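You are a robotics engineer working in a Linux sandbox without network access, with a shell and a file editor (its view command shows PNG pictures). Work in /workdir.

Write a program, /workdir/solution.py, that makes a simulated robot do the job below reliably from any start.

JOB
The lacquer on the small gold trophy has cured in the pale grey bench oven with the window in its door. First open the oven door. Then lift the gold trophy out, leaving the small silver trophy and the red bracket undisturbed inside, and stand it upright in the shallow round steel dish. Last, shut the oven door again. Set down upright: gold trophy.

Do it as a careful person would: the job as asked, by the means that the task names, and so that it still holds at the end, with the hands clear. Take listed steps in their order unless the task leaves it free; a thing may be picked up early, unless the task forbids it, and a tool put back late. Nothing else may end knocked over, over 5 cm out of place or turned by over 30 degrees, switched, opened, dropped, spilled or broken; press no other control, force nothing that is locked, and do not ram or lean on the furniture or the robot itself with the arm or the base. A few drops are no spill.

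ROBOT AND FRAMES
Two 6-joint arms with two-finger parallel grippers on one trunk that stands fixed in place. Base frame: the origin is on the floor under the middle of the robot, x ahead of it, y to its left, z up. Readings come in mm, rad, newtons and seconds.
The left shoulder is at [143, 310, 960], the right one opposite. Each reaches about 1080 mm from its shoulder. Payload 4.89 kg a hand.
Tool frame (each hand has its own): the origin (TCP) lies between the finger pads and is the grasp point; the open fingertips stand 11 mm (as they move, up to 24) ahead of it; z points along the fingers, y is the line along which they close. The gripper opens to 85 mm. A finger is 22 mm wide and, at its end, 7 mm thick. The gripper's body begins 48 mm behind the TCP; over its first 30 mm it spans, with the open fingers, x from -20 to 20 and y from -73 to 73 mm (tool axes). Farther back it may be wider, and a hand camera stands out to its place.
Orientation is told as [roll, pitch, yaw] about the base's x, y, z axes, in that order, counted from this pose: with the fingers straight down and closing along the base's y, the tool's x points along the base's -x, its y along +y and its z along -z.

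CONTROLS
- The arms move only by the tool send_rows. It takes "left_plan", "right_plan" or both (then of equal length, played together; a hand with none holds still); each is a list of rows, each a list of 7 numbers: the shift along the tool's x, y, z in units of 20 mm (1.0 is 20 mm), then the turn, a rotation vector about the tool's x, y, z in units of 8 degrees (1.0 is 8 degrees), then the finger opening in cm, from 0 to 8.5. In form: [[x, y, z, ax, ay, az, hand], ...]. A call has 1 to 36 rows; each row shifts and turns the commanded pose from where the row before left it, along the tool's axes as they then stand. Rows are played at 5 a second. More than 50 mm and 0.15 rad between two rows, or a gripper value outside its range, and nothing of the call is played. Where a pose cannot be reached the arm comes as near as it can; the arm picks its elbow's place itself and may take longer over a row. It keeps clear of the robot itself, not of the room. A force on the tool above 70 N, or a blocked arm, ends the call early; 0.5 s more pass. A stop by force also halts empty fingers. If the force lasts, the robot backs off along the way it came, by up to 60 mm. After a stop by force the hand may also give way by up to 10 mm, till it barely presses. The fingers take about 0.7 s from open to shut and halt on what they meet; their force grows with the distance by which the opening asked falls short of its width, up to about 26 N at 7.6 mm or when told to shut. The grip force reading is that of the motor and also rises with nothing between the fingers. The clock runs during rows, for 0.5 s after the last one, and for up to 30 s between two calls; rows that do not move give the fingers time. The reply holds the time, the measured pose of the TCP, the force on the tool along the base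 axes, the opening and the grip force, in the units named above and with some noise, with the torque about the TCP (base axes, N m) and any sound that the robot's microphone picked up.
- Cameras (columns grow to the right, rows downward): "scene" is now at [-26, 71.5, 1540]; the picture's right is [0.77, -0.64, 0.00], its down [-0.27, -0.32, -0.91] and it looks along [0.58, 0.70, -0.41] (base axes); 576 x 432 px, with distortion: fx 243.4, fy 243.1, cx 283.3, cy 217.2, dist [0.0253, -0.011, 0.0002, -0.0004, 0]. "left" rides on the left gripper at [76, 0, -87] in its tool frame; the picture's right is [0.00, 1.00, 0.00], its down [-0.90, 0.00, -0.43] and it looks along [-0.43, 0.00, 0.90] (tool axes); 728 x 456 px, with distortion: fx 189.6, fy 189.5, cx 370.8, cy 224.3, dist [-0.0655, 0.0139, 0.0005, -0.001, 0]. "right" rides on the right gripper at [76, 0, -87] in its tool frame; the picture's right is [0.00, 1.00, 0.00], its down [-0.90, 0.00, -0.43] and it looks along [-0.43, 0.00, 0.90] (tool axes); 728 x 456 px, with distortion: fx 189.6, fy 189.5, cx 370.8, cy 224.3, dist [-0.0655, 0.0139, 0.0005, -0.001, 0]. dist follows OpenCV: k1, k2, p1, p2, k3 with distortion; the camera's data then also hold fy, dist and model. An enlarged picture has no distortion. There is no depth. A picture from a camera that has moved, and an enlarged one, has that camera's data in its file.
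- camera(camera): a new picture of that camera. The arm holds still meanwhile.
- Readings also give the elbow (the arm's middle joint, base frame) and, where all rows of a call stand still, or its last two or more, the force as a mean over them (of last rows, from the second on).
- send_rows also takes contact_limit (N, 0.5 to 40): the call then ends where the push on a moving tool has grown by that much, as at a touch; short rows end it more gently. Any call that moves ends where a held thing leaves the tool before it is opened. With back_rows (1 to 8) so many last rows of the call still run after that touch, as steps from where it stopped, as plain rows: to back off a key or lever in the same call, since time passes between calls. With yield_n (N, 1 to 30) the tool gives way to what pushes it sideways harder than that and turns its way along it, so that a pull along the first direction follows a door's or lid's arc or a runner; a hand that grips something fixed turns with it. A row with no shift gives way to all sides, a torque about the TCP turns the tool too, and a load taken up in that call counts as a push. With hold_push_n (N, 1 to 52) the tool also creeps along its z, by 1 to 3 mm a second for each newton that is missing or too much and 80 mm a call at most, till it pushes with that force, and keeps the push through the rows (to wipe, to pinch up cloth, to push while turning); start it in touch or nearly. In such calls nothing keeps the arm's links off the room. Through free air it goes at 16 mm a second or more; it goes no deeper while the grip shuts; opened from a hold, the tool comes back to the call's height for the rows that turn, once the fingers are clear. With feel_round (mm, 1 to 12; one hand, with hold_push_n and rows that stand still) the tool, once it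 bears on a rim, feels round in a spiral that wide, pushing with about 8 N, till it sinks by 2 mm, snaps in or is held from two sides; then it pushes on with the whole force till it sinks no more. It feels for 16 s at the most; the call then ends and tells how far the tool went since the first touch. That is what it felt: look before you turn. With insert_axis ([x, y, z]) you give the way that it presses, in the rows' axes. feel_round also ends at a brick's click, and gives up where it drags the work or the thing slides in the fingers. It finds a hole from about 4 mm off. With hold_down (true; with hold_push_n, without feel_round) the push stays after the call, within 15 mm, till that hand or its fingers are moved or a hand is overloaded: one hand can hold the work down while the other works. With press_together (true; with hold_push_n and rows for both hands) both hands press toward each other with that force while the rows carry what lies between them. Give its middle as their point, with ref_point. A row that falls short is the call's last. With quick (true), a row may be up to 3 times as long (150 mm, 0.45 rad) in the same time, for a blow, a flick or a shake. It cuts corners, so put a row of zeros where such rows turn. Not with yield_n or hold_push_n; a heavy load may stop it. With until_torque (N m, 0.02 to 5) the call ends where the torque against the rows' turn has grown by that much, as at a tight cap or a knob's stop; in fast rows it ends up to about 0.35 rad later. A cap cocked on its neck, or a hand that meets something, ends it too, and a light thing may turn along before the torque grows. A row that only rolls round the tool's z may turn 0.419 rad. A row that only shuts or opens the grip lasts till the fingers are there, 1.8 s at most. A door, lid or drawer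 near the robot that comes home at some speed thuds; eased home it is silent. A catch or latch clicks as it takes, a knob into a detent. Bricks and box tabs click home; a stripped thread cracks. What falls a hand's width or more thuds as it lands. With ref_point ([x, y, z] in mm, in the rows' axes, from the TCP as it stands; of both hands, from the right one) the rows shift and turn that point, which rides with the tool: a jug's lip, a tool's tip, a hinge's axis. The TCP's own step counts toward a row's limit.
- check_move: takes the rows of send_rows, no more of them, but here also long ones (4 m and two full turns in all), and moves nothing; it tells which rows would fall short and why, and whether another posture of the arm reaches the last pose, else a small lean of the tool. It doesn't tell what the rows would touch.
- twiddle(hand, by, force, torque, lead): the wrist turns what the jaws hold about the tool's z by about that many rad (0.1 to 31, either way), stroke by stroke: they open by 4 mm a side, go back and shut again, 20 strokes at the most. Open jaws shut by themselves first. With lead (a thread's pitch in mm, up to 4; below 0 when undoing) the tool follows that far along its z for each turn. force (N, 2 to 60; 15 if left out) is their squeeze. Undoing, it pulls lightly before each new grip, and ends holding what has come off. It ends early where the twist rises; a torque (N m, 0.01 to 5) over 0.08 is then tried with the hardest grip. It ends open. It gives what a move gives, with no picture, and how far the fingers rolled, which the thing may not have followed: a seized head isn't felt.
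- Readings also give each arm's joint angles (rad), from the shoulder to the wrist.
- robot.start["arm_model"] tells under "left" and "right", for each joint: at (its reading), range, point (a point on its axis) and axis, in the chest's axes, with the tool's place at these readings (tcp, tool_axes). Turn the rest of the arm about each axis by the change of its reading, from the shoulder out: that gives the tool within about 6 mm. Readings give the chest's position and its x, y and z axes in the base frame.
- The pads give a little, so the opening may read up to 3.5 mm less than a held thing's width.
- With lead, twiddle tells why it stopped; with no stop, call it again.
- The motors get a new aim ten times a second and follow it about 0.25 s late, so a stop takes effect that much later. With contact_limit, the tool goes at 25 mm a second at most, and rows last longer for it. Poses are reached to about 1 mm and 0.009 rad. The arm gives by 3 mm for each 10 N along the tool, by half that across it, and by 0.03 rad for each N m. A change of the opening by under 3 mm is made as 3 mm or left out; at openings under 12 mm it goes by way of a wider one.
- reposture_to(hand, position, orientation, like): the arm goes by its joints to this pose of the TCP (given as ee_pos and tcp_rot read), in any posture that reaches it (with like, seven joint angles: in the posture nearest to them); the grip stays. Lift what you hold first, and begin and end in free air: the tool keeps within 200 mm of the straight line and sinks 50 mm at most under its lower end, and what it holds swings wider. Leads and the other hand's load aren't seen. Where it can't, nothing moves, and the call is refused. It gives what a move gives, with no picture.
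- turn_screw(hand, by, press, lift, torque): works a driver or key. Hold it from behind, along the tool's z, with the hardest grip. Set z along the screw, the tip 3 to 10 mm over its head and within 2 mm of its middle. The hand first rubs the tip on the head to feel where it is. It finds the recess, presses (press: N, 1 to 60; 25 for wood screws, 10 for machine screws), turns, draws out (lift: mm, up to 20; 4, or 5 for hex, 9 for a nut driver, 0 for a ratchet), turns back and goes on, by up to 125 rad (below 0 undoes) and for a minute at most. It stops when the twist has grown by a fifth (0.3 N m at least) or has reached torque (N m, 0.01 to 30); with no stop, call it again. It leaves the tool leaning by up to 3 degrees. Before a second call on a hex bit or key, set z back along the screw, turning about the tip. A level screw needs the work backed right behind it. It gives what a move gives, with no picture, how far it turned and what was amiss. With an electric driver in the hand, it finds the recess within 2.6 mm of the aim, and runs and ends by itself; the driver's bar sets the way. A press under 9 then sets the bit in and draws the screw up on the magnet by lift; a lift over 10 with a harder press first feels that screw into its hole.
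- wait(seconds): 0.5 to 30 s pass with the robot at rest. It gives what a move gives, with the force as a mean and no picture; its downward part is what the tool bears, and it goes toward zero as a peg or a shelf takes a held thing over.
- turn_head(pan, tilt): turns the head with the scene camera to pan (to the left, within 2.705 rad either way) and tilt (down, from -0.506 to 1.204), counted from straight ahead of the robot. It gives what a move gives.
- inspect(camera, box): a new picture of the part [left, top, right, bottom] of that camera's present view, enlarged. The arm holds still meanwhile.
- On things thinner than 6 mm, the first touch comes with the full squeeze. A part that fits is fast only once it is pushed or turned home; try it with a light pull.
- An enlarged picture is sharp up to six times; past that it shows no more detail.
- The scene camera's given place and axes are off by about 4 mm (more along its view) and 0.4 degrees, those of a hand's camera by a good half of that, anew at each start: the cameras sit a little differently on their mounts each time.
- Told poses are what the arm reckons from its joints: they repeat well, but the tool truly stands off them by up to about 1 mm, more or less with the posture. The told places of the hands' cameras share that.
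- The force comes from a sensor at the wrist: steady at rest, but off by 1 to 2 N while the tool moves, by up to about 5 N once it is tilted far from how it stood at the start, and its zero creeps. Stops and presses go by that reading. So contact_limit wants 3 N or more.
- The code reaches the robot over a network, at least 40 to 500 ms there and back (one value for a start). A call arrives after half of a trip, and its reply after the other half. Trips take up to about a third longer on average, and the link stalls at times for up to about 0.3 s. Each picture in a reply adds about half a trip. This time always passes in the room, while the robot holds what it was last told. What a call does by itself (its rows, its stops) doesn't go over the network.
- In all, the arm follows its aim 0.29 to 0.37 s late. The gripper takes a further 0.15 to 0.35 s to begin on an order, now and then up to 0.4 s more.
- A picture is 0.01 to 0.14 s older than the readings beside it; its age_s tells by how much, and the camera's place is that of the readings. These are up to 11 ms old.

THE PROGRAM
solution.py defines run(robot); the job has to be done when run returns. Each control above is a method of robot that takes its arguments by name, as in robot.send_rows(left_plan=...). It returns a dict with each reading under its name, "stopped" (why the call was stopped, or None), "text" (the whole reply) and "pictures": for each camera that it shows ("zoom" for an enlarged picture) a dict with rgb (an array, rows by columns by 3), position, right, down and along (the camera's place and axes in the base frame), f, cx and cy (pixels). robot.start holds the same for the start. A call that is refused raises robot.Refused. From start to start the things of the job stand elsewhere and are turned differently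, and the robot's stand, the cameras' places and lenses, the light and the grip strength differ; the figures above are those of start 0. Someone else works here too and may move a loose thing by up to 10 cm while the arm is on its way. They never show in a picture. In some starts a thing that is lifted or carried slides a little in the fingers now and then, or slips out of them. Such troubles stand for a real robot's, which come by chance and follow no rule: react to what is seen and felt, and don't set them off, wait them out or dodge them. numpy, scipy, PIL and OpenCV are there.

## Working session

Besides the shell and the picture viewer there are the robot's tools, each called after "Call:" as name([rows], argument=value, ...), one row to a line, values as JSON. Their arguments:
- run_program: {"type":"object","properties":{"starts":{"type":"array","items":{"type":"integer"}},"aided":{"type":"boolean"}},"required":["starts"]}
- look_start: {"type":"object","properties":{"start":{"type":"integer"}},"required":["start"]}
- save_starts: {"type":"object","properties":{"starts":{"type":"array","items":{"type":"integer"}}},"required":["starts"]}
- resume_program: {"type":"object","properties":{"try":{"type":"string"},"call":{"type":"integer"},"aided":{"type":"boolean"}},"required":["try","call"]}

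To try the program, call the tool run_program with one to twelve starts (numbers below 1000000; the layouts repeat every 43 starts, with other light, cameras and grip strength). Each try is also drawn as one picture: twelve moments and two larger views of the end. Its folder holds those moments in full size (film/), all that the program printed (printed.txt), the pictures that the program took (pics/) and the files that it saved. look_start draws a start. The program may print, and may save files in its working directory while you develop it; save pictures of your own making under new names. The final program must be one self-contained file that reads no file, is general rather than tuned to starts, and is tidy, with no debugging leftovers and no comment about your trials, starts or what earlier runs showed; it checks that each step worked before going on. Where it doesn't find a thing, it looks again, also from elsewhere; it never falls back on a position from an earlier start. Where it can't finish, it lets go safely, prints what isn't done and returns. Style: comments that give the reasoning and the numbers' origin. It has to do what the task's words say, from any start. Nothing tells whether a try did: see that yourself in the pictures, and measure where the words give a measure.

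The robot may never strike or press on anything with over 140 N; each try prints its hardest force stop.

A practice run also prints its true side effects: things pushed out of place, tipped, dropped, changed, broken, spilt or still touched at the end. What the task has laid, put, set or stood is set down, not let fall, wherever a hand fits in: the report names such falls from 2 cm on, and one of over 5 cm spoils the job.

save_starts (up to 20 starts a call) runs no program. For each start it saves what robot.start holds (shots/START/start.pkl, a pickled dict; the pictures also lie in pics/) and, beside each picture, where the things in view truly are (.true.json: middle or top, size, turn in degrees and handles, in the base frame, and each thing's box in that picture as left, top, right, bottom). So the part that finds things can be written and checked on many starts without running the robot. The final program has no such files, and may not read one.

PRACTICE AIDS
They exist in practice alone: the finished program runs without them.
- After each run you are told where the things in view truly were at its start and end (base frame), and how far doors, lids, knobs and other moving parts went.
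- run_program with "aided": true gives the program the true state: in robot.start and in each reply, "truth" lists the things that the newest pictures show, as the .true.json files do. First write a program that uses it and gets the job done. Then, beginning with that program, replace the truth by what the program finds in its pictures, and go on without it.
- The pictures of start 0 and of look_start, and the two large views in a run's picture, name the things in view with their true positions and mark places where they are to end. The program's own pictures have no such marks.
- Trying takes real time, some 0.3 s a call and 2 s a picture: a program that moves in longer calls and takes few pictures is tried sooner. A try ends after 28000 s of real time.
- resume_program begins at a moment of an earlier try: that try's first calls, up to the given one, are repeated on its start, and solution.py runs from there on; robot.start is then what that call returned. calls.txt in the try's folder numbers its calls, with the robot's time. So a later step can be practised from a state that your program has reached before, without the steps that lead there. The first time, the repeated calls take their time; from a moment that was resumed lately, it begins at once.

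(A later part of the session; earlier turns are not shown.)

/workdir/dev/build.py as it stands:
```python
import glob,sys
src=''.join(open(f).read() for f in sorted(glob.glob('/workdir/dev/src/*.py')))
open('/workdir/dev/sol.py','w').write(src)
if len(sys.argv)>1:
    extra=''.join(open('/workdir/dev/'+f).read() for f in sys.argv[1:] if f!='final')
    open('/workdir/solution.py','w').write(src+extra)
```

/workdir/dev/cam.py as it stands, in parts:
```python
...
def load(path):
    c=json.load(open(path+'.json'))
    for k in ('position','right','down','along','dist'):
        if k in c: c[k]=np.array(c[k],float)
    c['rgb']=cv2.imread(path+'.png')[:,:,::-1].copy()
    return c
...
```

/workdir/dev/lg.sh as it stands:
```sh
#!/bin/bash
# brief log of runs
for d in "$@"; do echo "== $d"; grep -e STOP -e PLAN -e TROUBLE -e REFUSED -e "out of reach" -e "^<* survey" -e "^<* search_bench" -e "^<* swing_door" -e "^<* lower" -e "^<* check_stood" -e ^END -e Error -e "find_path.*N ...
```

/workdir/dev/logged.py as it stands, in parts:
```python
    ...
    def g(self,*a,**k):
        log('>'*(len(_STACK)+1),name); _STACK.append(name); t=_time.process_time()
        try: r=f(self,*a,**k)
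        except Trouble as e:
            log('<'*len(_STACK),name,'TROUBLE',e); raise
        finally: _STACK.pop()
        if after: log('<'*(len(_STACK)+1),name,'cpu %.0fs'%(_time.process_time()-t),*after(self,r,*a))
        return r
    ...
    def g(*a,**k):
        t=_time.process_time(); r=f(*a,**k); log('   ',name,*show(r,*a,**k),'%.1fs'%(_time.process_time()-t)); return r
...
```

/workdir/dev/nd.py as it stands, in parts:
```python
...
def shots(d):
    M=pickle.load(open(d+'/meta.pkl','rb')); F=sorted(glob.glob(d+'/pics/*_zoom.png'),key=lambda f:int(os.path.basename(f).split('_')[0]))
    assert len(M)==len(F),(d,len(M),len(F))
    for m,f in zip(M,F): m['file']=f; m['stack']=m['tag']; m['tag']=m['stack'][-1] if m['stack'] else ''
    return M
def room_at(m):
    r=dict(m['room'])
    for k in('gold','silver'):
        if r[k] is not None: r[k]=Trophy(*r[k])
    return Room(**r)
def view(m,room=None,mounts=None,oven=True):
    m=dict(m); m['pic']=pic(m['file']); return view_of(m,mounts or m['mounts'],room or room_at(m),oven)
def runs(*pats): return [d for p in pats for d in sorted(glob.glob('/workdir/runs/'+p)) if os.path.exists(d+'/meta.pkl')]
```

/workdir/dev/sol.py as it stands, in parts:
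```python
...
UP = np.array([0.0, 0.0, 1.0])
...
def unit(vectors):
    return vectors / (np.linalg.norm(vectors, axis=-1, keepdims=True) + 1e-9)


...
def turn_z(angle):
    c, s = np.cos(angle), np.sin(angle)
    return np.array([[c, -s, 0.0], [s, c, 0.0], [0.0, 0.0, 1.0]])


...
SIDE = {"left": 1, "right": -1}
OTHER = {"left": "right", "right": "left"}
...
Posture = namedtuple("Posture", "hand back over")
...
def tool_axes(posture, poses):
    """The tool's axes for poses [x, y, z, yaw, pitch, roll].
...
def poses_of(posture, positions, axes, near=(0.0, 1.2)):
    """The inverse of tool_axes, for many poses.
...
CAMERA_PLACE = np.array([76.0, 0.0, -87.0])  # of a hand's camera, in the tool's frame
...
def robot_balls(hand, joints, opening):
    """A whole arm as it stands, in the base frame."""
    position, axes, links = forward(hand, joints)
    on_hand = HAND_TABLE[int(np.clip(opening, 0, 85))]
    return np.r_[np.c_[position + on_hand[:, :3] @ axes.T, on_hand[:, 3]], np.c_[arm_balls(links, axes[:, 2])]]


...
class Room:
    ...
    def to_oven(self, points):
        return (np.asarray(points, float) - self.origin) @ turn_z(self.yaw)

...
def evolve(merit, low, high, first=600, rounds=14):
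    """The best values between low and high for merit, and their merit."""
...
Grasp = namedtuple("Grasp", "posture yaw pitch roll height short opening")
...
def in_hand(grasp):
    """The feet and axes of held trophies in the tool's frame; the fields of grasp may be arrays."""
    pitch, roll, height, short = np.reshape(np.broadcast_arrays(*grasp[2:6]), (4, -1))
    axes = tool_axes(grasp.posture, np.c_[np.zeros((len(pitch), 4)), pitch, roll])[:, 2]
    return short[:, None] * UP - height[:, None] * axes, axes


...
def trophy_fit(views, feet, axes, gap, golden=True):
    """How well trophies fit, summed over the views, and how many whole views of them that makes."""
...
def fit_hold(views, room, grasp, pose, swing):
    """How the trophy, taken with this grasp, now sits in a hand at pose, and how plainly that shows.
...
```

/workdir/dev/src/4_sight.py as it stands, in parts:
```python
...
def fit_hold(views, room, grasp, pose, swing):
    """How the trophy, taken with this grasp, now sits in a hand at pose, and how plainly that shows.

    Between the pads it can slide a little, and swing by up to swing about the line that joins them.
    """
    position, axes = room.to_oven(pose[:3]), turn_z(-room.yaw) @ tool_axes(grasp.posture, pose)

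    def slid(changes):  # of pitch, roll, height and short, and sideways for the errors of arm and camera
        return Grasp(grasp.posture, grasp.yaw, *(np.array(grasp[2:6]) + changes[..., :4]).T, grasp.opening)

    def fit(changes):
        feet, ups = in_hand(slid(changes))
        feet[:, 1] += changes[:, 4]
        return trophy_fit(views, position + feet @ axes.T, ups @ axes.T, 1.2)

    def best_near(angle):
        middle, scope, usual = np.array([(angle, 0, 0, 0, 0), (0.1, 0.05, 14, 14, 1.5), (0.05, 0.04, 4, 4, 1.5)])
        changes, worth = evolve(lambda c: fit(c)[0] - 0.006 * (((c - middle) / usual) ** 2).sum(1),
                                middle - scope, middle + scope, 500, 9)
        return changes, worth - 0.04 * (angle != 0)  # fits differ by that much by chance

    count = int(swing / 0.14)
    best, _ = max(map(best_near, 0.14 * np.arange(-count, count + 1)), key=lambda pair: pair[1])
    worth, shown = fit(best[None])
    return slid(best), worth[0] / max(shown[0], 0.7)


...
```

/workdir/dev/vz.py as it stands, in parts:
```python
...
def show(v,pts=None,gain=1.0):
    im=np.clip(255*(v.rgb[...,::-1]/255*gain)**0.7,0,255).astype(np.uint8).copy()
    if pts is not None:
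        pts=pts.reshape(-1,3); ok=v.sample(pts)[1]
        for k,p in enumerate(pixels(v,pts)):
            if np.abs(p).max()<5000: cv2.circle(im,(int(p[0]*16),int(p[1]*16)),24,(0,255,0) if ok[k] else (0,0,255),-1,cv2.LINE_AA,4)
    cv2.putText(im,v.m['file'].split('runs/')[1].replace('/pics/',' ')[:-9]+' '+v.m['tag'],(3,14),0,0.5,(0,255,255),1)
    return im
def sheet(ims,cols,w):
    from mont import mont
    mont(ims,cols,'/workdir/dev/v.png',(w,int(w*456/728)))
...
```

```bash
cd /workdir; ls runs/034_start14/pics | head -50; cat dev/nd.py; cat dev/h4.py; cat dev/mont.py
```

```text
000_left.json
000_left.png
000_right.json
000_right.png
000_scene.json
000_scene.png
006_zoom.json
006_zoom.png
007_zoom.json
007_zoom.png
008_zoom.json
008_zoom.png
009_zoom.json
009_zoom.png
012_zoom.json
012_zoom.png
015_zoom.json
015_zoom.png
031_zoom.json
031_zoom.png
033_zoom.json
033_zoom.png
034_zoom.json
034_zoom.png
037_zoom.json
037_zoom.png
038_zoom.json
038_zoom.png
042_zoom.json
042_zoom.png
043_zoom.json
043_zoom.png
046_zoom.json
046_zoom.png
047_zoom.json
047_zoom.png
049_zoom.json
049_zoom.png
050_zoom.json
050_zoom.png
055_zoom.json
055_zoom.png
058_zoom.json
058_zoom.png
060_zoom.json
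060_zoom.png
067_zoom.json
067_zoom.png
068_zoom.json
068_zoom.png
# pictures of runs made with the full job (031 on)
import os; os.environ['OMP_NUM_THREADS']=os.environ['OPENBLAS_NUM_THREADS']='1'
from vz import *
def shots(d):
    M=pickle.load(open(d+'/meta.pkl','rb')); F=sorted(glob.glob(d+'/pics/*_zoom.png'),key=lambda f:int(os.path.basename(f).split('_')[0]))
    assert len(M)==len(F),(d,len(M),len(F))
    for m,f in zip(M,F): m['file']=f; m['stack']=m['tag']; m['tag']=m['stack'][-1] if m['stack'] else ''
    return M
def room_at(m):
    r=dict(m['room'])
    for k in('gold','silver'):
        if r[k] is not None: r[k]=Trophy(*r[k])
    return Room(**r)
def view(m,room=None,mounts=None,oven=True):
    m=dict(m); m['pic']=pic(m['file']); return view_of(m,mounts or m['mounts'],room or room_at(m),oven)
def runs(*pats): return [d for p in pats for d in sorted(glob.glob('/workdir/runs/'+p)) if os.path.exists(d+'/meta.pkl')]
from nd import *
import sol
def cases():
    for d in runs('03[1-9]_*'):
        M=shots(d); first=None
        for k,m in enumerate(M):
            if m['tag']=='check_gold': first=None
            if m['tag']=='check_hold' and m['camera']!='scene':
                h=m['hold'][m['camera']]; g=Grasp(Posture(*h[0]),*h[1:]); first=first or g
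                room=room_at(m); P,A=m['tool'][m['camera']]
                yield d[-7:],room,[view(m,room),view(M[k+1],room)],first,g,poses_of(g.posture,P[None],A[None])[0],room.to_oven(M[k+1]['truth']['gold']['centre'])
def mid(room,g,pose):
    f,a=in_hand(g); return room.to_oven(pose[:3]+tool_axes(g.posture,pose)@(f[0]+52*a[0]))
def fh(views, room, grasp, pose, swing, scope, sigma, gap=1.6):
    position, axes = room.to_oven(pose[:3]), turn_z(-room.yaw) @ tool_axes(grasp.posture, pose)
    def slid(c): return Grasp(grasp.posture, grasp.yaw, *(np.array(grasp[2:6]) + c[..., :4]).T, grasp.opening)
    def fit(c):
        feet, ups = in_hand(slid(c)); feet[:, 1] += c[:, 4]
        return trophy_fit(views, position + feet @ axes.T, ups @ axes.T, gap)
    def best_near(angle):
        middle = np.array([angle, 0, 0, 0, 0])
        c, w = evolve(lambda c: fit(c)[0] - 0.006 * (((c - middle) / sigma) ** 2).sum(1), middle - scope, middle + scope, 500, 9)
        return c, w - 0.04 * (angle != 0)
    n = int(swing / 0.14); best, _ = max(map(best_near, 0.14 * np.arange(-n, n + 1)), key=lambda p: p[1])
    return slid(best)
if __name__=='__main__':
  E=[]
  for name,room,V,first,g,pose,true in cases():
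    S=np.array([0.1,0.05,14,14,1.5])
    es=[g,first,fit_hold(V,room,g,pose,0.3)[0],fh(V,room,first,pose,0.3,S,np.array([0.07,0.05,8,5,1.5])),fh(V,room,first,pose,0.3,S,np.array([0.05,0.04,4,4,1.5])),fh(V,room,first,pose,0.3,S,np.array([0.05,0.04,4,4,1.5]),1.0)]
    E.append([np.linalg.norm(mid(room,x,pose)-true) for x in es])
    if max(E[-1][2:])>5: print(name,np.round(E[-1],1))
  E=np.array(E); print(len(E),np.median(E,0),np.percentile(E,90,0),E.max(0))
import sys,cv2,numpy as np
def mont(files,cols,out='dev/v.png',cell=(728,456),label=True):
    ims=[]
    for f in files:
        im=cv2.imread(f) if isinstance(f,str) else f
        s=min(cell[0]/im.shape[1],cell[1]/im.shape[0])
        im=cv2.resize(im,None,fx=s,fy=s,interpolation=cv2.INTER_AREA if s<1 else cv2.INTER_CUBIC)
        o=np.zeros((cell[1],cell[0],3),np.uint8);o[:im.shape[0],:im.shape[1]]=im[:cell[1],:cell[0]]
        if label and isinstance(f,str): cv2.putText(o,f.replace('runs/','').replace('pics/','').replace('.png',''),(3,14),0,0.45,(0,0,255),1)
        ims.append(o)
    while len(ims)%cols: ims.append(np.zeros_like(ims[0]))
    cv2.imwrite(out,np.vstack([np.hstack(ims[i:i+cols]) for i in range(0,len(ims),cols)]))
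if __name__=='__main__':
    w=int(sys.argv[2]); mont(sys.argv[3:],int(sys.argv[1]),cell=(w,int(w*456/728)))
```

```bash
cd /workdir; p=runs/034_start14/pics; python3 dev/mont.py 2 728 $p/046_zoom.png $p/047_zoom.png $p/049_zoom.png $p/050_zoom.png; cat dev/vz.py
```

```text
from data import *
from sol import *
import time
def undist(p):
    K=np.array([[p['f'],0,p['cx']],[0,p['fy'],p['cy']],[0,0,1]]); q=dict(p); q['rgb']=cv2.undistort(p['rgb'],K,np.array(p['dist'])); del q['dist']; return q
def view_of(m,mounts,room,oven=True):
    room.door=m['door']; v=View(m['camera'],m['pic'],mounts[m['camera']],room); v.m=m
    B=np.vstack([robot_balls(h,m['joints'][h],m['width'][h]) for h in SIDE]); B[:,:3]=room.to_oven(B[:,:3]); B[:,3]+=3 if m['camera']!='scene' else 10
    v=v.behind(B)
    if oven: v.mind_oven()
    return v
def finger_views(d,mounts,room):
    out=[]
    for h in SIDE:
        p=undist(pic(d+'/pics/000_%s.png'%h)); v=View(h,p,mounts[h],room)
        m=pickle.load(open(d+'/meta.pkl','rb')); z=[(a,f) for a,f in zip(m,sorted(glob.glob(d+'/pics/*_zoom.json'))) if a['camera']==h]
        if not z: continue
        a,f=z[0]; j=json.load(open(f)); P0,A=a['tool'][h]; Rc=A.T@np.c_[j['right'],j['down'],j['along']]; t=A.T@(j['position']-P0)
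        A=v.told.axes@Rc.T; out.append((v,v.told.position-A@t,A))
    return out
def pixels(v,P):
    L=(P-v.eye)@v.axes; return v.told.centre+v.told.focal*L[...,:2]/np.maximum(L[...,2:],1e-3)
def show(v,pts=None,gain=1.0):
    im=np.clip(255*(v.rgb[...,::-1]/255*gain)**0.7,0,255).astype(np.uint8).copy()
    if pts is not None:
        pts=pts.reshape(-1,3); ok=v.sample(pts)[1]
        for k,p in enumerate(pixels(v,pts)):
            if np.abs(p).max()<5000: cv2.circle(im,(int(p[0]*16),int(p[1]*16)),24,(0,255,0) if ok[k] else (0,0,255),-1,cv2.LINE_AA,4)
    cv2.putText(im,v.m['file'].split('runs/')[1].replace('/pics/',' ')[:-9]+' '+v.m['tag'],(3,14),0,0.5,(0,255,255),1)
    return im
def sheet(ims,cols,w):
    from mont import mont
    mont(ims,cols,'/workdir/dev/v.png',(w,int(w*456/728)))
def fitted(d):
    o,y,mounts=pickle.load(open('/workdir/dev/fits.pkl','rb'))[d]; return Room(o,y),mounts
def true_foot(room,t): return room.to_oven([*t['centre'][:2],t['foot_top_z'][0]])
if __name__=='__main__':
    ALL={}
    for d in RUNS:
        M=looks(d,['shut']); m=dict(M[0]); m['pic']=undist(pic(sorted(glob.glob(d+'/pics/00[1-9]_scene.png'))[0]))
        mounts={c:np.zeros(6) for c in('scene','left','right')}; room=Room(np.zeros(3),0.); t=time.time()
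        x=spot_oven(view_of(m,mounts,room,False)); T=Room(m['origin'],m['yaw']); room.origin,room.yaw=x[:3],x[3]
        err=lambda: '%s %5.2f'%(T.to_oven(room.to_base([0,-180,0]))-[0,-180,0],np.degrees(room.yaw-T.yaw))
        print(d[-2:],err(),'%.1fs'%(time.time()-t),end=' | '); FV=finger_views(d,mounts,room)
        V=[view_of(M[0],mounts,room)]; q=fit_oven(room,mounts,V,FV,(20,12,7,5)); print('%.2f'%q,end=' | ')
        V+=[view_of(m,mounts,room) for m in M[1:]]; q=fit_oven(room,mounts,V,FV,(14,9,6,4)); print(err(),'%.2f'%q,end=' | ')
        V+=[view_of(m,mounts,room) for m in looks(d,['front','inside'])]; q=fit_oven(room,mounts,V,FV,(9,6,4)); print(err(),'%.2f'%q); ALL[d]=(room.origin,room.yaw,mounts)
    pickle.dump(ALL,open('fits.pkl','wb'))
```

View /workdir/dev/v.png

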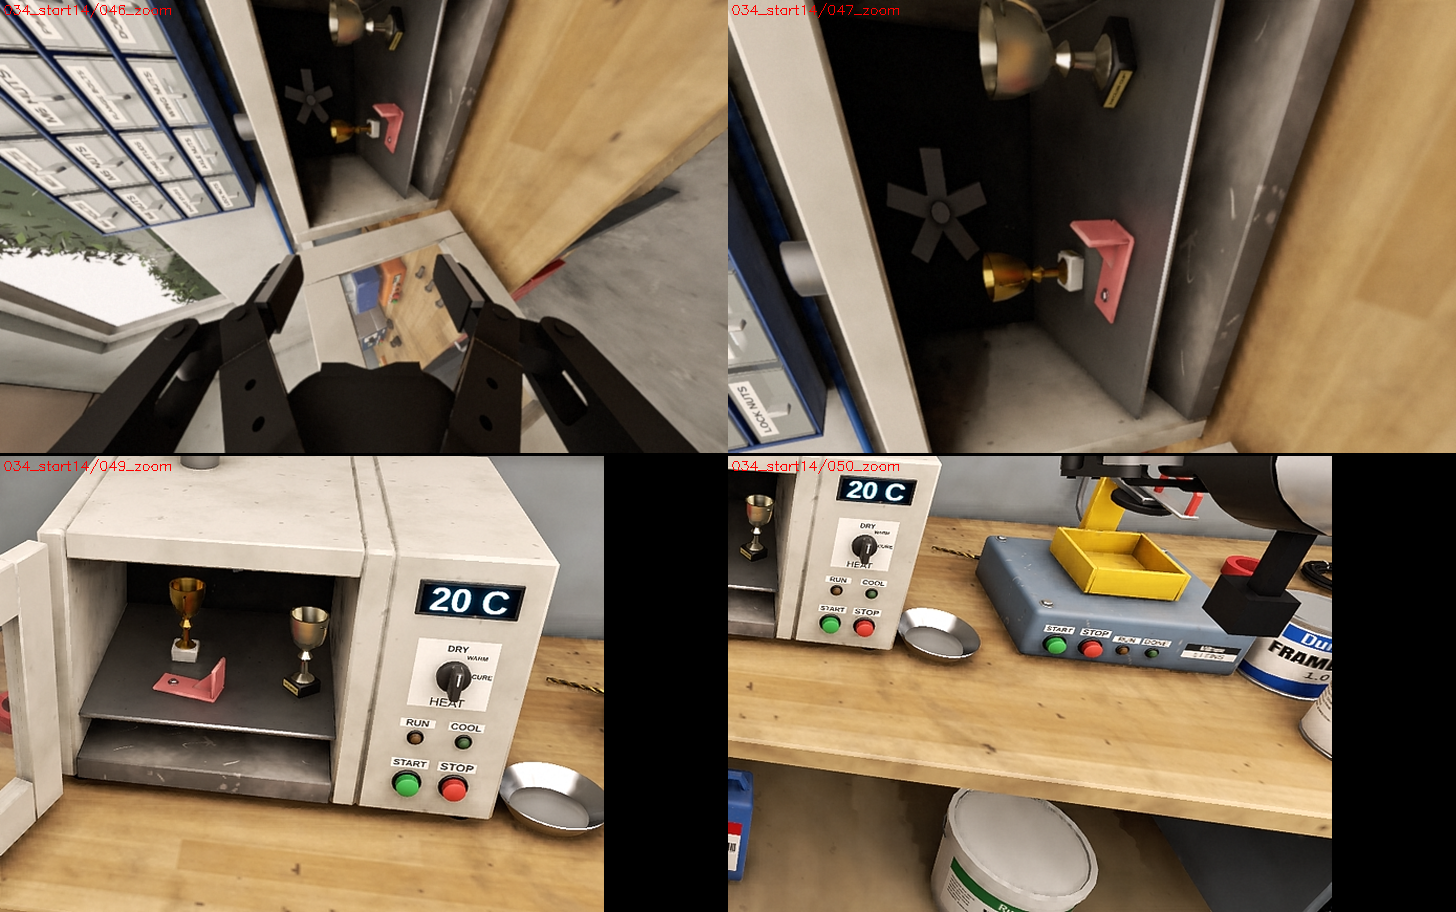

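```bash
cd /workdir/dev; cat > h5.py <<'E'
from nd import *
ims=[]
for d in runs(*sys.argv[1:]):
    M=shots(d)
    for m in [m for m in M if m['tag']=='check_hold'][-2:]:
        print(m['file']); ims.append(show(view(m)))
sheet(ims,2,728)
E
python3 h5.py 034_start14 033_start8
```

```text
/workdir/runs/034_start14/pics/070_zoom.png
/workdir/runs/034_start14/pics/071_zoom.png
/workdir/runs/033_start8/pics/106_zoom.png
/workdir/runs/033_start8/pics/107_zoom.png
```

View /workdir/dev/v.png

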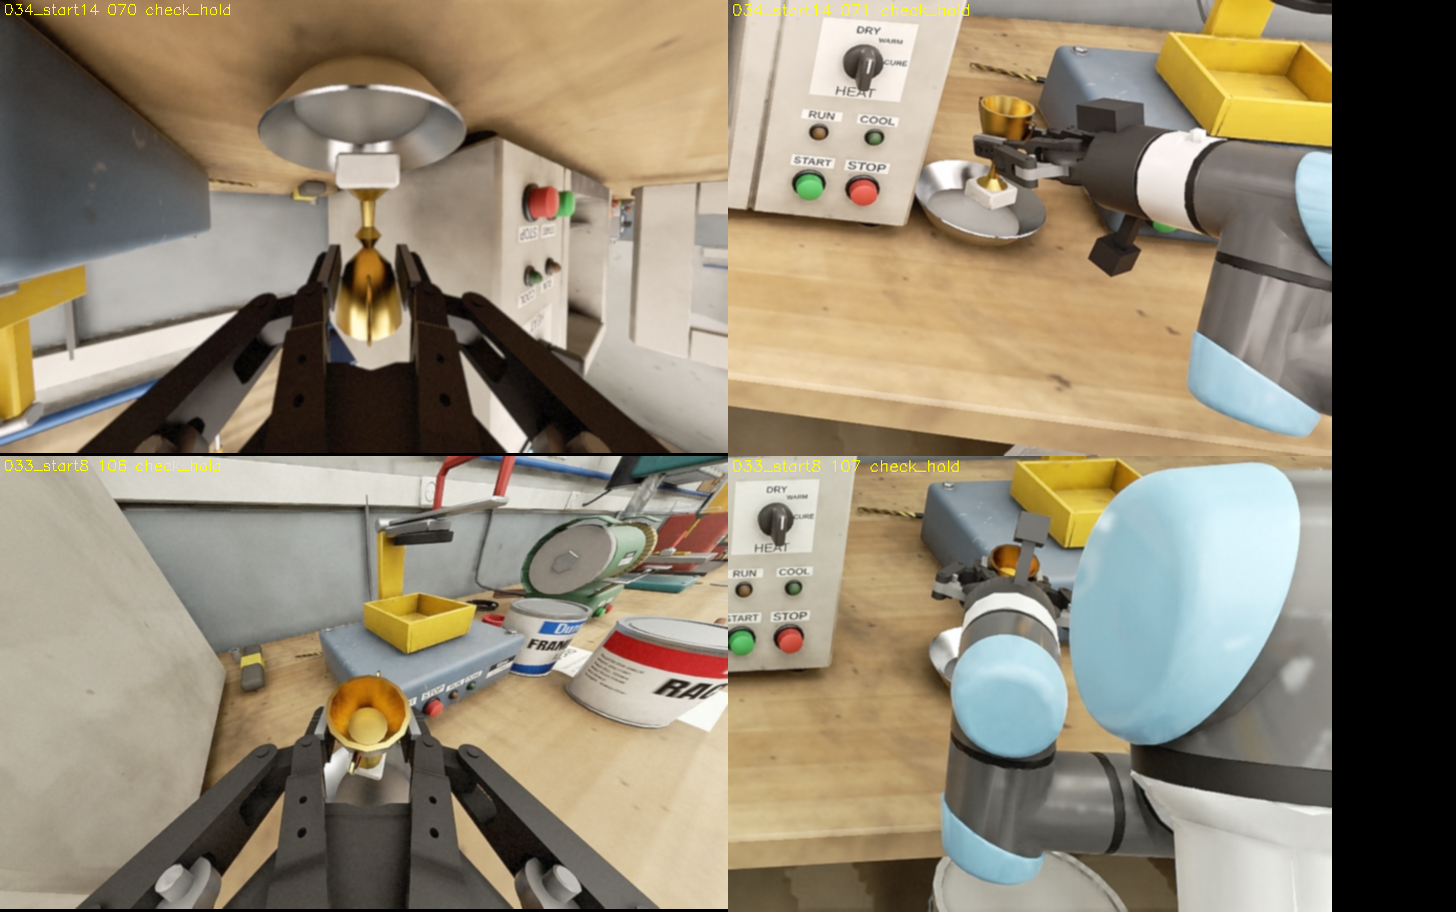

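```bash
cd /workdir/dev; cat > h6.py <<'E'
from nd import *
M=shots('/workdir/runs/034_start14')
for m in M:
    if m['tag'] in('check_hold','check_stood'): print(m['truth']['gold'])
for d in runs('03[1-9]_*'):
    M=shots(d)
    ms=[m for m in M if m['tag']=='check_hold' and m['camera']!='scene']
    for m in ms[-1:]:
        h=m['camera']; o=OTHER[h]; room=room_at(m)
        P,A=m['tool'][h]; Po,Ao=m['tool'][o]
        eye=Po+Ao@CAMERA_PLACE; c=np.array([[0,1,0],[-0.9,0,-0.43],[-0.43,0,0.9]])@Ao.T
        t=np.array(m['truth']['gold']['centre']); L=c@(t-eye)
        B=np.vstack([robot_balls(x,m['joints'][x],m['width'][x]) for x in SIDE])
        ray=unit(t-[0,0,35]-eye); al=(B[:,:3]-eye)@ray; dd=np.sqrt(np.maximum(((B[:,:3]-eye)**2).sum(1)-al**2,0))
        hid=((dd<B[:,3])&(al>40)&(al<np.linalg.norm(t-eye))).any()
        print(d[-7:],h,'px',np.round(190*L[:2]/L[2]),'dist',int(np.linalg.norm(L)),'side %.2f'%abs(ray@A[:,1]),'hidden' if hid else '', 'oven',np.round(room.to_oven(t)))
E
python3 h6.py
```

```text
{'name': 'trophy', 'centre': [692.0, -264.0, 1020.0], 'size': [43.0, 43.0, 104.0], 'yaw': 23.0, 'tilt': 4, 'foot_top_z': [966.0, 1074.0]}
{'name': 'trophy', 'centre': [692.0, -264.0, 1020.0], 'size': [43.0, 43.0, 104.0], 'yaw': 23.0, 'tilt': 4, 'foot_top_z': [966.0, 1073.0]}
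{'name': 'trophy', 'centre': [822.0, -329.0, 986.0], 'size': [43.0, 43.0, 104.0], 'yaw': 31.0, 'tilt': 6, 'foot_top_z': [932.0, 1040.0]}
{'name': 'trophy', 'centre': [822.0, -329.0, 986.0], 'size': [43.0, 43.0, 104.0], 'yaw': 31.0, 'tilt': 6, 'foot_top_z': [932.0, 1040.0]}
{'name': 'trophy', 'centre': [817.0, -333.0, 956.0], 'size': [43.0, 43.0, 104.0], 'yaw': 31.0, 'tilt': 0, 'foot_top_z': [904.0, 1008.0]}
{'name': 'trophy', 'centre': [817.0, -333.0, 956.0], 'size': [43.0, 43.0, 104.0], 'yaw': 31.0, 'tilt': 0, 'foot_top_z': [904.0, 1008.0]}
_start1 right px [-268. -133.] dist 890 side 0.74  oven [  21. -604.   98.]
_start0 left px [ 324. -176.] dist 779 side 0.49  oven [ -73. -480.   97.]
_start3 right px [-316. -154.] dist 854 side 0.76  oven [-100. -653.   98.]
_start4 right px [-289. -170.] dist 758 side 0.76  oven [ -78. -495.   98.]
start46 right px [-311. -153.] dist 855 side 0.76  oven [ -96. -653.   97.]
start48 right px [-201. -107.] dist 947 side 0.52  oven [ 103. -625.   99.]
_start5 right px [-201. -106.] dist 948 side 0.44  oven [ 102. -624.   97.]
start50 right px [-288. -182.] dist 731 side 0.71  oven [ -45. -417.   92.]
start54 right px [-327. -130.] dist 1014 side 0.80  oven [ -24. -709.   98.]
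start56 left px [  80. -167.] dist 552 side 0.26  oven [-104. -578.  100.]
start59 right px [-356. -177.] dist 819 side 0.89  oven [-102. -540.   99.]
_start6 right px [-249. -127.] dist 889 side 0.72  oven [  -6. -635.  100.]
_start7 right px [-286. -178.] dist 728 side 0.86  oven [ -45. -417.   98.]
start15 right px [-323. -172.] dist 786 side 0.75  oven [ -43. -495.  103.]
start18 right px [-332. -171.] dist 804 side 0.35 hidden oven [ -88. -462.   98.]
start19 right px [-395. -146.] dist 1018 side 0.84  oven [ -43. -750.   99.]
_start2 right px [-185. -197.] dist 576 side 0.33 hidden oven [ -70. -298.   95.]
start20 right px [-283. -184.] dist 708 side 0.70  oven [-104. -446.   98.]
start22 right px [-282. -164.] dist 766 side 0.72  oven [ -67. -450.   99.]
start25 left px [  46. -189.] dist 503 side 0.19 hidden oven [ -96. -409.   99.]
start28 right px [-355. -220.] dist 695 side 0.84  oven [-112. -415.   99.]
start29 right px [-347. -166.] dist 855 side 0.54  oven [ -75. -619.   97.]
_start8 right px [-334. -145.] dist 920 side 0.50  oven [  20. -677.  102.]
start10 right px [-352. -217.] dist 718 side 0.74  oven [-102. -484.   90.]
start12 right px [-272. -144.] dist 871 side 0.85  oven [ 106. -585.   88.]
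start14 right px [-245. -140.] dist 846 side 0.89  oven [  70. -589.   87.]
start17 left px [ -29. -192.] dist 513 side 0.02 hidden oven [ -36. -699.   92.]
_start2 left px [  40. -211.] dist 484 side 0.32 hidden oven [ -77. -476.   91.]
start23 right px [-285. -137.] dist 929 side 0.20  oven [  77. -646.   87.]
start28 right px [-354. -225.] dist 697 side 0.74  oven [-115. -414.   89.]
_start9 left px [ -20. -157.] dist 579 side 0.11 hidden oven [ -53. -588.   88.]
```

```bash
cd /workdir/dev; cat > h7.py <<'E'
from nd import *
for d in runs('03[1-9]_*'):
    M=shots(d); first=None
    for k,m in enumerate(M):
        if m['tag']=='check_gold': first=None
        if m['tag']=='check_hold' and m['camera']!='scene':
            h=m['hold'][m['camera']]; g=Grasp(Posture(*h[0]),*h[1:]); first=first or g
            P,A=m['tool'][m['camera']]; t=M[k+1]['truth']['gold']
            up=A.T@UP; want=in_hand(first)[1][0]
            loc=A.T@(np.array(t['centre'])-P); f,a=in_hand(first); exp=f[0]+52*a[0]
            print(d[-7:],m['camera'][0],'p%3.0f r%4.0f h%3.0f s%2.0f'%(*np.degrees(first[2:4]),first.height,first.short),'w%.1f'%m['width'][m['camera']],'tilt',t.get('tilt',0),'expected %.0f'%np.degrees(np.arccos(min(1,up@want))),'mid err',np.round(loc-exp,1))
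E
python3 h7.py
```

```text
_start1 r p 26 r   0 h 92 s 4 w45.9 tilt 2 expected 2 mid err [-0.9 -0.2  0.4]
_start1 r p 26 r   0 h 92 s 4 w45.9 tilt 3 expected 3 mid err [-1.   0.4 -0.4]
_start0 l p 29 r 179 h 88 s11 w43.2 tilt 8 expected 7 mid err [-0.8 -0.3  1.8]
_start0 l p 29 r 179 h 88 s11 w43.2 tilt 2 expected 2 mid err [ 0.1 -0.1  1.8]
_start3 r p 30 r  -4 h105 s12 w44.7 tilt 7 expected 7 mid err [-0.5 -0.4  1.1]
_start3 r p 30 r  -4 h105 s12 w44.1 tilt 1 expected 1 mid err [0.3 0.1 1.2]
_start4 r p 23 r  14 h 94 s18 w43.9 tilt 18 expected 15 mid err [ 3.6  3.2 -5.6]
_start4 r p 23 r  14 h 94 s18 w43.9 tilt 11 expected 3 mid err [ 3.9  3.7 -4.9]
_start4 r p 23 r  14 h 94 s18 w43.9 tilt 6 expected 7 mid err [ 2.9  3.5 -5. ]
start46 r p 30 r  -2 h106 s11 w44.5 tilt 8 expected 8 mid err [-0.3 -0.7 -1.5]
start46 r p 30 r  -2 h106 s11 w44.5 tilt 1 expected 1 mid err [ 0.6 -0.2 -0.6]
start48 r p 31 r  -1 h 76 s 5 w42.5 tilt 2 expected 2 mid err [ 0.7 -0.  -0.1]
start48 r p 31 r  -1 h 76 s 5 w41.7 tilt 1 expected 1 mid err [ 0.4 -1.   0.1]
_start5 r p 24 r  -0 h 86 s 6 w43.6 tilt 3 expected 4 mid err [ 0.6 -0.3 -2.2]
_start5 r p 24 r  -0 h 86 s 6 w43.6 tilt 1 expected 1 mid err [ 1.4 -0.  -1.5]
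_start5 r p 24 r  -0 h 86 s 6 w43.6 tilt 3 expected 3 mid err [ 1.3 -0.4 -1.5]
start50 r p 23 r  -0 h 97 s 5 w43.3 tilt 4 expected 3 mid err [ 9.1 -0.8  5.9]
start50 r p 23 r  -0 h 97 s 5 w43.3 tilt 5 expected 3 mid err [14.  -1.5  7.2]
start54 r p 26 r   0 h 83 s 4 w41.1 tilt 5 expected 2 mid err [-0.3 -0.9 -3.5]
start54 r p 26 r   0 h 83 s 4 w41.1 tilt 2 expected 4 mid err [-0.5  0.3 -3.2]
start56 l p 20 r   2 h101 s 3 w46.1 tilt 7 expected 8 mid err [-1.3 -1.3 -0.3]
start56 l p 20 r   2 h101 s 3 w46.1 tilt 2 expected 1 mid err [-1.6 -1.2 -0.6]
start59 r p 11 r 180 h 74 s18 w40.0 tilt 7 expected 8 mid err [ 0.3 -0.5 -3.1]
start59 r p 11 r 180 h 74 s18 w40.0 tilt 4 expected 4 mid err [ 0.5 -1.  -2.6]
_start6 l p 14 r 180 h 58 s19 w37.8 tilt 1 expected 0 mid err [ 0.3 -0.   1.7]
_start6 r p 27 r   0 h 97 s 3 w46.1 tilt 3 expected 4 mid err [ 1.6 -0.7  1.4]
_start6 r p 27 r   0 h 97 s 3 w46.1 tilt 1 expected 1 mid err [ 2.5 -0.1  1.7]
_start7 r p  9 r 179 h 61 s15 w36.9 tilt 87 expected 89 mid err [ 3.9 -0.2 11.6]
_start7 r p  9 r 179 h 61 s15 w36.9 tilt 56 expected 56 mid err [ 4.3 -0.1 12.1]
_start7 r p  9 r 179 h 61 s15 w35.9 tilt 5 expected 6 mid err [ 7.5  0.  11. ]
_start7 r p  9 r 179 h 61 s15 w35.9 tilt 1 expected 2 mid err [ 6.8 -0.1 10.4]
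start15 r p-14 r  -0 h103 s16 w43.9 tilt 0 expected 0 mid err [-0.3 -0.4  0.6]
start15 r p 19 r  -1 h 82 s13 w41.5 tilt 5 expected 5 mid err [0.3 0.4 0.1]
start15 r p 19 r  -1 h 82 s13 w40.4 tilt 4 expected 2 mid err [-5.6 -0.2 -3. ]
start18 r p 10 r-180 h 61 s16 w39.3 tilt 10 expected 11 mid err [-0.1  0.6  0.9]
start18 r p 10 r-180 h 61 s16 w39.3 tilt 1 expected 1 mid err [-1.1  0.6  1.1]
start19 r p 13 r   0 h108 s-4 w43.2 tilt 0 expected 0 mid err [ 1.4  0.1 -1.4]
start19 r p 27 r  -0 h 93 s 7 w46.3 tilt 3 expected 3 mid err [-0.1 -1.   0.5]
start19 r p 27 r  -0 h 93 s 7 w46.3 tilt 1 expected 1 mid err [ 0.5 -1.   0.8]
_start2 r p 17 r-176 h 32 s31 w25.2 tilt 4 expected 1 mid err [1.7 0.9 5.6]
start20 r p 17 r-176 h 49 s19 w36.8 tilt 1 expected 0 mid err [ 1.7  1.  -0.2]
start20 r p 33 r   1 h 98 s 7 w45.5 tilt 3 expected 2 mid err [5.9 0.6 4.1]
start20 r p 33 r   1 h 98 s 7 w45.5 tilt 1 expected 1 mid err [6.7 0.9 4.7]
start22 r p 13 r  -0 h 94 s-2 w43.6 tilt 1 expected 0 mid err [0.4 0.1 2.1]
start22 r p 34 r   0 h 91 s 6 w46.0 tilt 2 expected 2 mid err [ 0.6 -0.7  1.4]
start22 r p 34 r   0 h 91 s 6 w46.0 tilt 3 expected 3 mid err [ 0.4 -0.2  0.6]
start25 l p 16 r  -1 h105 s17 w45.5 tilt 5 expected 11 mid err [ 0.3 -0.1 -6. ]
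start25 l p 16 r  -1 h105 s17 w45.5 tilt 8 expected 0 mid err [-0.6 -0.1 -5.9]
start28 r p 13 r  -1 h109 s11 w46.4 tilt 11 expected 12 mid err [4.3 0.2 1.2]
start28 r p 57 r-180 h 76 s 7 w42.9 tilt 68 expected 70 mid err [-1.7  0.4  0.5]
start28 r p 57 r-180 h 76 s 7 w42.9 tilt 68 expected 70 mid err [-2.2  0.6  1.3]
start28 r p 57 r-180 h 76 s 7 w42.3 tilt 1 expected 1 mid err [-2.9  0.8  1.8]
start28 r p 57 r-180 h 76 s 7 w42.3 tilt 1 expected 1 mid err [-2.8 -0.2  1.4]
start28 r p 57 r-180 h 76 s 7 w42.3 tilt 2 expected 2 mid err [-3.4  0.7  1.7]
start28 r p 57 r-180 h 76 s 7 w42.3 tilt 2 expected 2 mid err [-2.9  0.4  1. ]
start28 r p 57 r-180 h 76 s 7 w42.3 tilt 3 expected 2 mid err [-2.8  0.5  1. ]
start28 r p 57 r-180 h 76 s 7 w42.3 tilt 5 expected 4 mid err [-4.2  0.2  1. ]
start28 r p 57 r-180 h 76 s 7 w42.3 tilt 4 expected 3 mid err [-3.  -0.1  1. ]
start28 r p 57 r-180 h 76 s 7 w42.3 tilt 5 expected 4 mid err [-3.4 -0.2  0.6]
start28 r p 14 r 180 h 97 s 2 w44.4 tilt 1 expected 0 mid err [ 0.7  1.1 -1.6]
start28 r p 14 r 180 h 97 s 2 w44.1 tilt 3 expected 2 mid err [ 0.4  0.7 -1. ]
start29 r p 27 r-179 h 54 s11 w35.6 tilt 19 expected 20 mid err [ 1.7  0.5 -3.3]
start29 r p 27 r-179 h 54 s11 w35.6 tilt 2 expected 3 mid err [ 0.7  0.5 -3.5]
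_start8 r p 27 r-180 h 82 s 5 w44.4 tilt 5 expected 6 mid err [-0.2 -1.2 -1.5]
_start8 r p 27 r-180 h 82 s 5 w44.4 tilt 2 expected 2 mid err [-0.1 -1.3 -1.1]
_start8 r p 27 r-180 h 82 s 5 w44.0 tilt 15 expected 16 mid err [ 0.7 -1.4 -1.5]
start10 r p 10 r  -1 h110 s11 w46.4 tilt 0 expected 0 mid err [-0.9  0.3 -0.1]
start10 r p 26 r  -0 h 94 s 4 w44.4 tilt 2 expected 2 mid err [-0.9  0.1 -0.1]
start10 r p 26 r  -0 h 94 s 4 w44.4 tilt 1 expected 1 mid err [-0.7  0.3  0.5]
start12 r p -3 r  -1 h 94 s15 w43.2 tilt 17 expected 17 mid err [ 0.1  0.3 -0.3]
start12 r p -3 r  -1 h 94 s15 w43.2 tilt 2 expected 2 mid err [ 0.7  0.1 -0.3]
start14 r p 23 r  -1 h 71 s13 w38.4 tilt 4 expected 3 mid err [-3.4 -0.3 -1.4]
start14 r p 23 r  -1 h 71 s13 w38.4 tilt 6 expected 2 mid err [-3.2 -0.8 -1.8]
start17 l p 26 r   0 h 82 s 5 w42.9 tilt 1 expected 3 mid err [6.1 2.2 3.4]
start17 l p 26 r   0 h 82 s 5 w42.0 tilt 2 expected 3 mid err [4.3 0.1 0.8]
_start2 r p 18 r-176 h 31 s31 w24.1 tilt 2 expected 0 mid err [3.7 1.1 5.4]
_start2 l p  8 r  -0 h 74 s10 w40.9 tilt 5 expected 5 mid err [ 0.2 -0.4  1.6]
_start2 l p  8 r  -0 h 74 s10 w40.9 tilt 3 expected 3 mid err [0.4 0.  1.4]
start23 r p 24 r  -2 h 56 s11 w38.4 tilt 4 expected 4 mid err [-0.1 -0.1 -0. ]
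start23 r p 24 r  -2 h 56 s11 w38.4 tilt 6 expected 6 mid err [0.6 0.4 0.3]
start28 r p 14 r  -0 h106 s 9 w46.4 tilt 12 expected 13 mid err [-1.6 -0.2  1.4]
start28 r p 14 r  -0 h106 s 9 w46.4 tilt 1 expected 1 mid err [-0.7 -0.5  1.1]
_start9 l p 23 r   2 h 89 s 7 w43.9 tilt 3 expected 3 mid err [ 0.3 -0.1  0.1]
_start9 l p 23 r   2 h 89 s 7 w43.9 tilt 2 expected 2 mid err [ 0.1 -0.6  0.4]
```

```bash
cd /workdir/dev; cat > h8.py <<'E'
from nd import *
import sol
def cases():
    for d in runs('03[1-9]_*'):
        M=shots(d); first=None
        for k,m in enumerate(M):
            if m['tag']=='check_gold': first=None
            if m['tag']=='check_hold' and m['camera']!='scene':
                h=m['hold'][m['camera']]; g=Grasp(Posture(*h[0]),*h[1:]); first=first or g
                room=room_at(m); P,A=m['tool'][m['camera']]; t=M[k+1]['truth']['gold']
                yield d[-7:],room,[view(m,room),view(M[k+1],room)],first,poses_of(g.posture,P[None],A[None])[0],room.to_oven(t['centre']),t.get('tilt',0)
def err(room,g,pose,true,tilt):
    f,a=in_hand(g); A=tool_axes(g.posture,pose)
    return np.linalg.norm(room.to_oven(pose[:3]+A@(f[0]+52*a[0]))-true), abs(np.degrees(np.arccos(min(1,(A@a[0])[2])))-tilt)
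def fh(views, room, grasp, pose, swing, scope, sigma, gap=1.2, pen=0.04):
    position, axes = room.to_oven(pose[:3]), turn_z(-room.yaw) @ tool_axes(grasp.posture, pose)
    def slid(c): return Grasp(grasp.posture, grasp.yaw, *(np.array(grasp[2:6]) + c[..., :4]).T, grasp.opening)
    def fit(c):
        feet, ups = in_hand(slid(c)); feet[:, 1] += c[:, 4]
        return trophy_fit(views, position + feet @ axes.T, ups @ axes.T, gap)
    def best_near(angle):
        middle = np.array([angle, 0, 0, 0, 0])
        c, w = evolve(lambda c: fit(c)[0] - 0.006 * (((c - middle) / sigma) ** 2).sum(1), middle - scope, middle + scope, 500, 9)
        return c, w - pen * (angle != 0)
    n = int(swing / 0.14); best, _ = max(map(best_near, 0.14 * np.arange(-n, n + 1)), key=lambda p: p[1])
    return slid(best)
if __name__=='__main__':
  E=[]
  for name,room,V,first,pose,true,tilt in cases():
    S=np.array([0.1,0.05,14,14,1.5]); S2=np.array([0.2,0.05,14,14,1.5])
    es=[first,fit_hold(V,room,first,pose,0.6)[0],fh(V,room,first,pose,0,S2,np.array([0.05,0.04,4,4,1.5])),fh(V,room,first,pose,0,S2,np.array([0.05,0.04,4,2.5,1.5])),fh(V,room,first,pose,0,S2,np.array([0.05,0.04,4,2.5,1.5]),2.0)]
    E.append([err(room,x,pose,true,tilt) for x in es]); e=np.array(E[-1])
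    if e[1:,0].max()>6 or e[1:,1].max()>5: print(name,'p%3.0f r%4.0f h%3.0f s%2.0f'%(*np.degrees(first[2:4]),first.height,first.short),np.round(e[:,0]),np.round(e[:,1]))
  E=np.array(E)
  for k in (0,1): print(len(E),np.median(E[...,k],0).round(1),np.percentile(E[...,k],90,0).round(1),E[...,k].max(0).round(1))
E
python3 h8.py
```

```text
_start4 p 23 r  14 h 94 s18 [7. 3. 3. 3. 3.] [ 8. 10.  9.  9.  7.]
start59 p 11 r 180 h 74 s18 [3. 5. 5. 5. 7.] [0. 4. 4. 4. 4.]
_start7 p  9 r 179 h 61 s15 [13.  3.  3.  7.  6.] [0. 1. 1. 2. 4.]
start25 p 16 r  -1 h105 s17 [6. 1. 2. 2. 3.] [6. 5. 4. 3. 5.]
start25 p 16 r  -1 h105 s17 [6. 4. 5. 4. 3.] [8. 3. 4. 3. 7.]
_start8 p 27 r-180 h 82 s 5 [2. 6. 5. 2. 2.] [1. 1. 1. 1. 2.]
_start8 p 27 r-180 h 82 s 5 [ 2. 18.  1.  1.  2.] [1. 2. 0. 0. 0.]
start14 p 23 r  -1 h 71 s13 [4. 6. 6. 5. 6.] [1. 1. 1. 1. 1.]
start14 p 23 r  -1 h 71 s13 [4. 1. 1. 1. 1.] [4. 5. 5. 6. 5.]
84 [2.1 1.4 1.5 1.4 1.8] [7.3 3.2 3.1 3.  3.9] [15.8 17.7  6.1  6.6  6.9]
84 [0.5 0.8 0.8 0.6 1. ] [2.1 2.6 2.4 2.4 3.2] [8.4 9.6 9.4 8.8 7.4]
```

```bash
cd /workdir/dev; cat > h9.py <<'E'
from h8 import *
def prof(views, room, grasp, pose, angles, scope=np.array([0.1,0.05,14,14,1.5]), sigma=np.array([0.05,0.04,4,3,1.5])):
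    position, axes = room.to_oven(pose[:3]), turn_z(-room.yaw) @ tool_axes(grasp.posture, pose)
    def slid(c): return Grasp(grasp.posture, grasp.yaw, *(np.array(grasp[2:6]) + c[..., :4]).T, grasp.opening)
    def fit(c):
        feet, ups = in_hand(slid(c)); feet[:, 1] += c[:, 4]
        return trophy_fit(views, position + feet @ axes.T, ups @ axes.T, 1.2)
    out=[]
    for angle in angles:
        middle = np.array([angle, 0, 0, 0, 0])
        out.append(evolve(lambda c: fit(c)[0] - 0.006 * (((c - middle) / sigma) ** 2).sum(1), middle - scope, middle + scope, 500, 9)[1])
    return np.array(out)
R=[]
for name,room,V,first,pose,true,tilt in cases():
    p=prof(V,room,first,pose,0.14*np.arange(-5,6)); R.append(p-p[5])
R=np.array(R); np.set_printoptions(precision=2,suppress=True,linewidth=150)
for q in(0,10,50,90,100): print(q,np.percentile(R,q,0))
E
python3 h9.py
```

```text
0 [-0.57 -0.51 -0.47 -0.39 -0.13  0.   -0.2  -0.41 -0.51 -0.61 -0.64]
10 [-0.42 -0.39 -0.36 -0.27 -0.06  0.   -0.1  -0.29 -0.38 -0.45 -0.48]
50 [-0.22 -0.19 -0.15 -0.08 -0.02  0.   -0.05 -0.15 -0.21 -0.24 -0.27]
90 [-0.07 -0.07 -0.03 -0.01  0.    0.   -0.01 -0.07 -0.1  -0.14 -0.17]
100 [ 0.02  0.04  0.03  0.04  0.03  0.    0.03  0.04  0.01 -0.06 -0.07]
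```

```bash
cd /workdir/dev; cat off.py | head -60; cat t5.py; python3 - <<'E'
import json
L=json.load(open('layouts.json'))
print(type(L), len(L))
for k in ('21','26'):
    print(k, L[k] if isinstance(L,dict) else L[int(k)])
E
```

```text
import sys,json,time,os; sys.path.insert(0,'/workdir/dev')
os.environ['OMP_NUM_THREADS']=os.environ['OPENBLAS_NUM_THREADS']='1'
from sol import *
np.set_printoptions(precision=2,suppress=True,linewidth=170)
LL=json.load(open('/workdir/dev/layouts.json'))
def room_of(k,door=109):
    L=LL[str(k)]; b=L['bracket']
    return Room(np.array(L['piv']),np.radians(L['ang']),np.radians(door),Trophy(np.r_[L['gold'][:2],SHELF]),Trophy(np.r_[L['silver'][:2],SHELF]),None if b is None else np.r_[b[:2],np.radians(b[2])],np.r_[L['dish'][:2],DISH_FLOOR])
def nm(p): return p.hand[0].upper()+' B'[p.back]+'uo'[p.over]
def gs(g): return '%s y%3.0f p%3.0f r%4.0f h%3.0f s%2.0f w%2.0f'%(nm(g.posture),*np.degrees(g[1:4]),*g[4:])
from off import *
import sol
def report(room,p):
    g=p.grasp; ci=room.clearance(g.posture,respace(p.way_in,3.),g.opening); W=respace(p.way_out,3.)
    co=replace(room,gold=None).clearance(g.posture,W,GRIP_WIDTH,load_of(g)).min()
    feet=room.to_oven(W[:,:3]+tool_axes(g.posture,W)@in_hand(g)[0][0]); out=feet[feet[:,0]<10]
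    return '%s end %.1f in %.1f out %.1f %s len %d xmin %.0f zmean %.0f zmax %.0f'%(gs(g),ci[-1],ci.min(),co,'dish' if p.place.foot is room.dish else (p.place.foot,p.place.axis),3*len(W),feet[:,0].min(),out[:,2].mean() if len(out) else 0,feet[:,2].max())
if __name__=='__main__':
  for k in map(int,sys.argv[1:]):
    room=room_of(k,64 if k==0 else 109); room.parked={h:home_joints(Posture(h,False,False)) for h in SIDE}
    t0=time.time(); p=plan_fetch(room)
    print(k,'NO' if p is None else report(room,p),'%.0fs'%(time.time()-t0),flush=True)
<class 'dict'> 33
21 {'piv': [853.0, 260.0, 900.0], 'ang': 0, 'gold': [235.0, -255.0, 112.0], 'silver': [110.0, -193.0, 30.0], 'bracket': [85.0, -72.0, 94.0], 'dish': [-102.0, -390.0, 74.0]}
26 {'piv': [1070.0, 76.0, 900.0], 'ang': -45, 'gold': [162.0, -59.0, 0.0], 'silver': [178.0, -294.0, 76.0], 'bracket': [226.0, -207.0, 55.0], 'dish': [96.0, -593.0, 150.0]}
```

```bash
cd /workdir; ls runs | grep -e start21 -e start26; cat runs/033_start21/printed.txt; dev/lg.sh runs/033_start21; ls shots | head -50
```

```text
006_start26
015_start26
033_start21
NOT DONE: opening the door and moving the trophy, because no hand can reach the gold trophy without disturbing something.
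== runs/033_start21
< swing_door cpu 2s door 108.9 clicks 0
< survey cpu 5s True gold [ 232.7 -255.    96. ] true mid [ 234.6 -255.9  148. ] silver [ 108.  -193.1   96. ] [ 109.8 -193.6  148. ] bracket [ 85.  -73.    1.6]
    plan_fetch PLAN None None 15.9s
< swing_door cpu 4s door 0.3 clicks 1
END cpu 34 s, 46 calls
0
1
10
11
12
13
14
15
16
17
18
19
2
20
21
22
23
24
25
26
27
28
29
3
30
31
32
4
5
6
7
8
9
```

```bash
cd /workdir/dev; python3 - <<'E'
p='src/4_sight.py'; s=open(p).read()
s=s.replace("(0.1, 0.05, 14, 14, 1.5), (0.05, 0.04, 4, 4, 1.5)])","(0.15, 0.05, 14, 14, 1.5), (0.05, 0.04, 4, 3, 1.5)])")
s=s.replace("return changes, worth - 0.04 * (angle != 0)  # fits differ by that much by chance","return changes, worth - 0.08 * (angle != 0)  # twice what fits differ by chance")
s=s.replace("""    count = int(swing / 0.14)
    best, _ = max(map(best_near, 0.14 * np.arange(-count, count + 1)), key=lambda pair: pair[1])""","""    count = int(swing / 0.18)
    best, _ = max(map(best_near, 0.18 * np.arange(-count, count + 1)), key=lambda pair: pair[1])""")
open(p,'w').write(s)
E
python3 build.py; python3 h8.py | tail -2; python3 - <<'E'
import json,numpy as np
L=json.load(open('layouts.json'))
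print(sorted((int(np.hypot(*v['dish'][:2])),k,v['dish'][:2]) for k,v in L.items())[:8])
E
```

```text
84 [2.1 1.4 1.5 1.4 1.7] [7.3 3.2 3.5 2.8 3.6] [15.8  5.6  7.   6.2  6.6]
84 [0.5 0.8 0.8 0.7 0.9] [2.1 2.6 2.7 2.5 3.2] [8.4 9.5 9.5 8.7 7.4]
[(403, '21', [-102.0, -390.0]), (419, '25', [-90.0, -410.0]), (421, '7', [-42.0, -419.0]), (428, '28', [-111.0, -414.0]), (455, '20', [-101.0, -444.0]), (457, '22', [-63.0, -453.0]), (472, '18', [-86.0, -465.0]), (480, '2', [-72.0, -475.0])]
```

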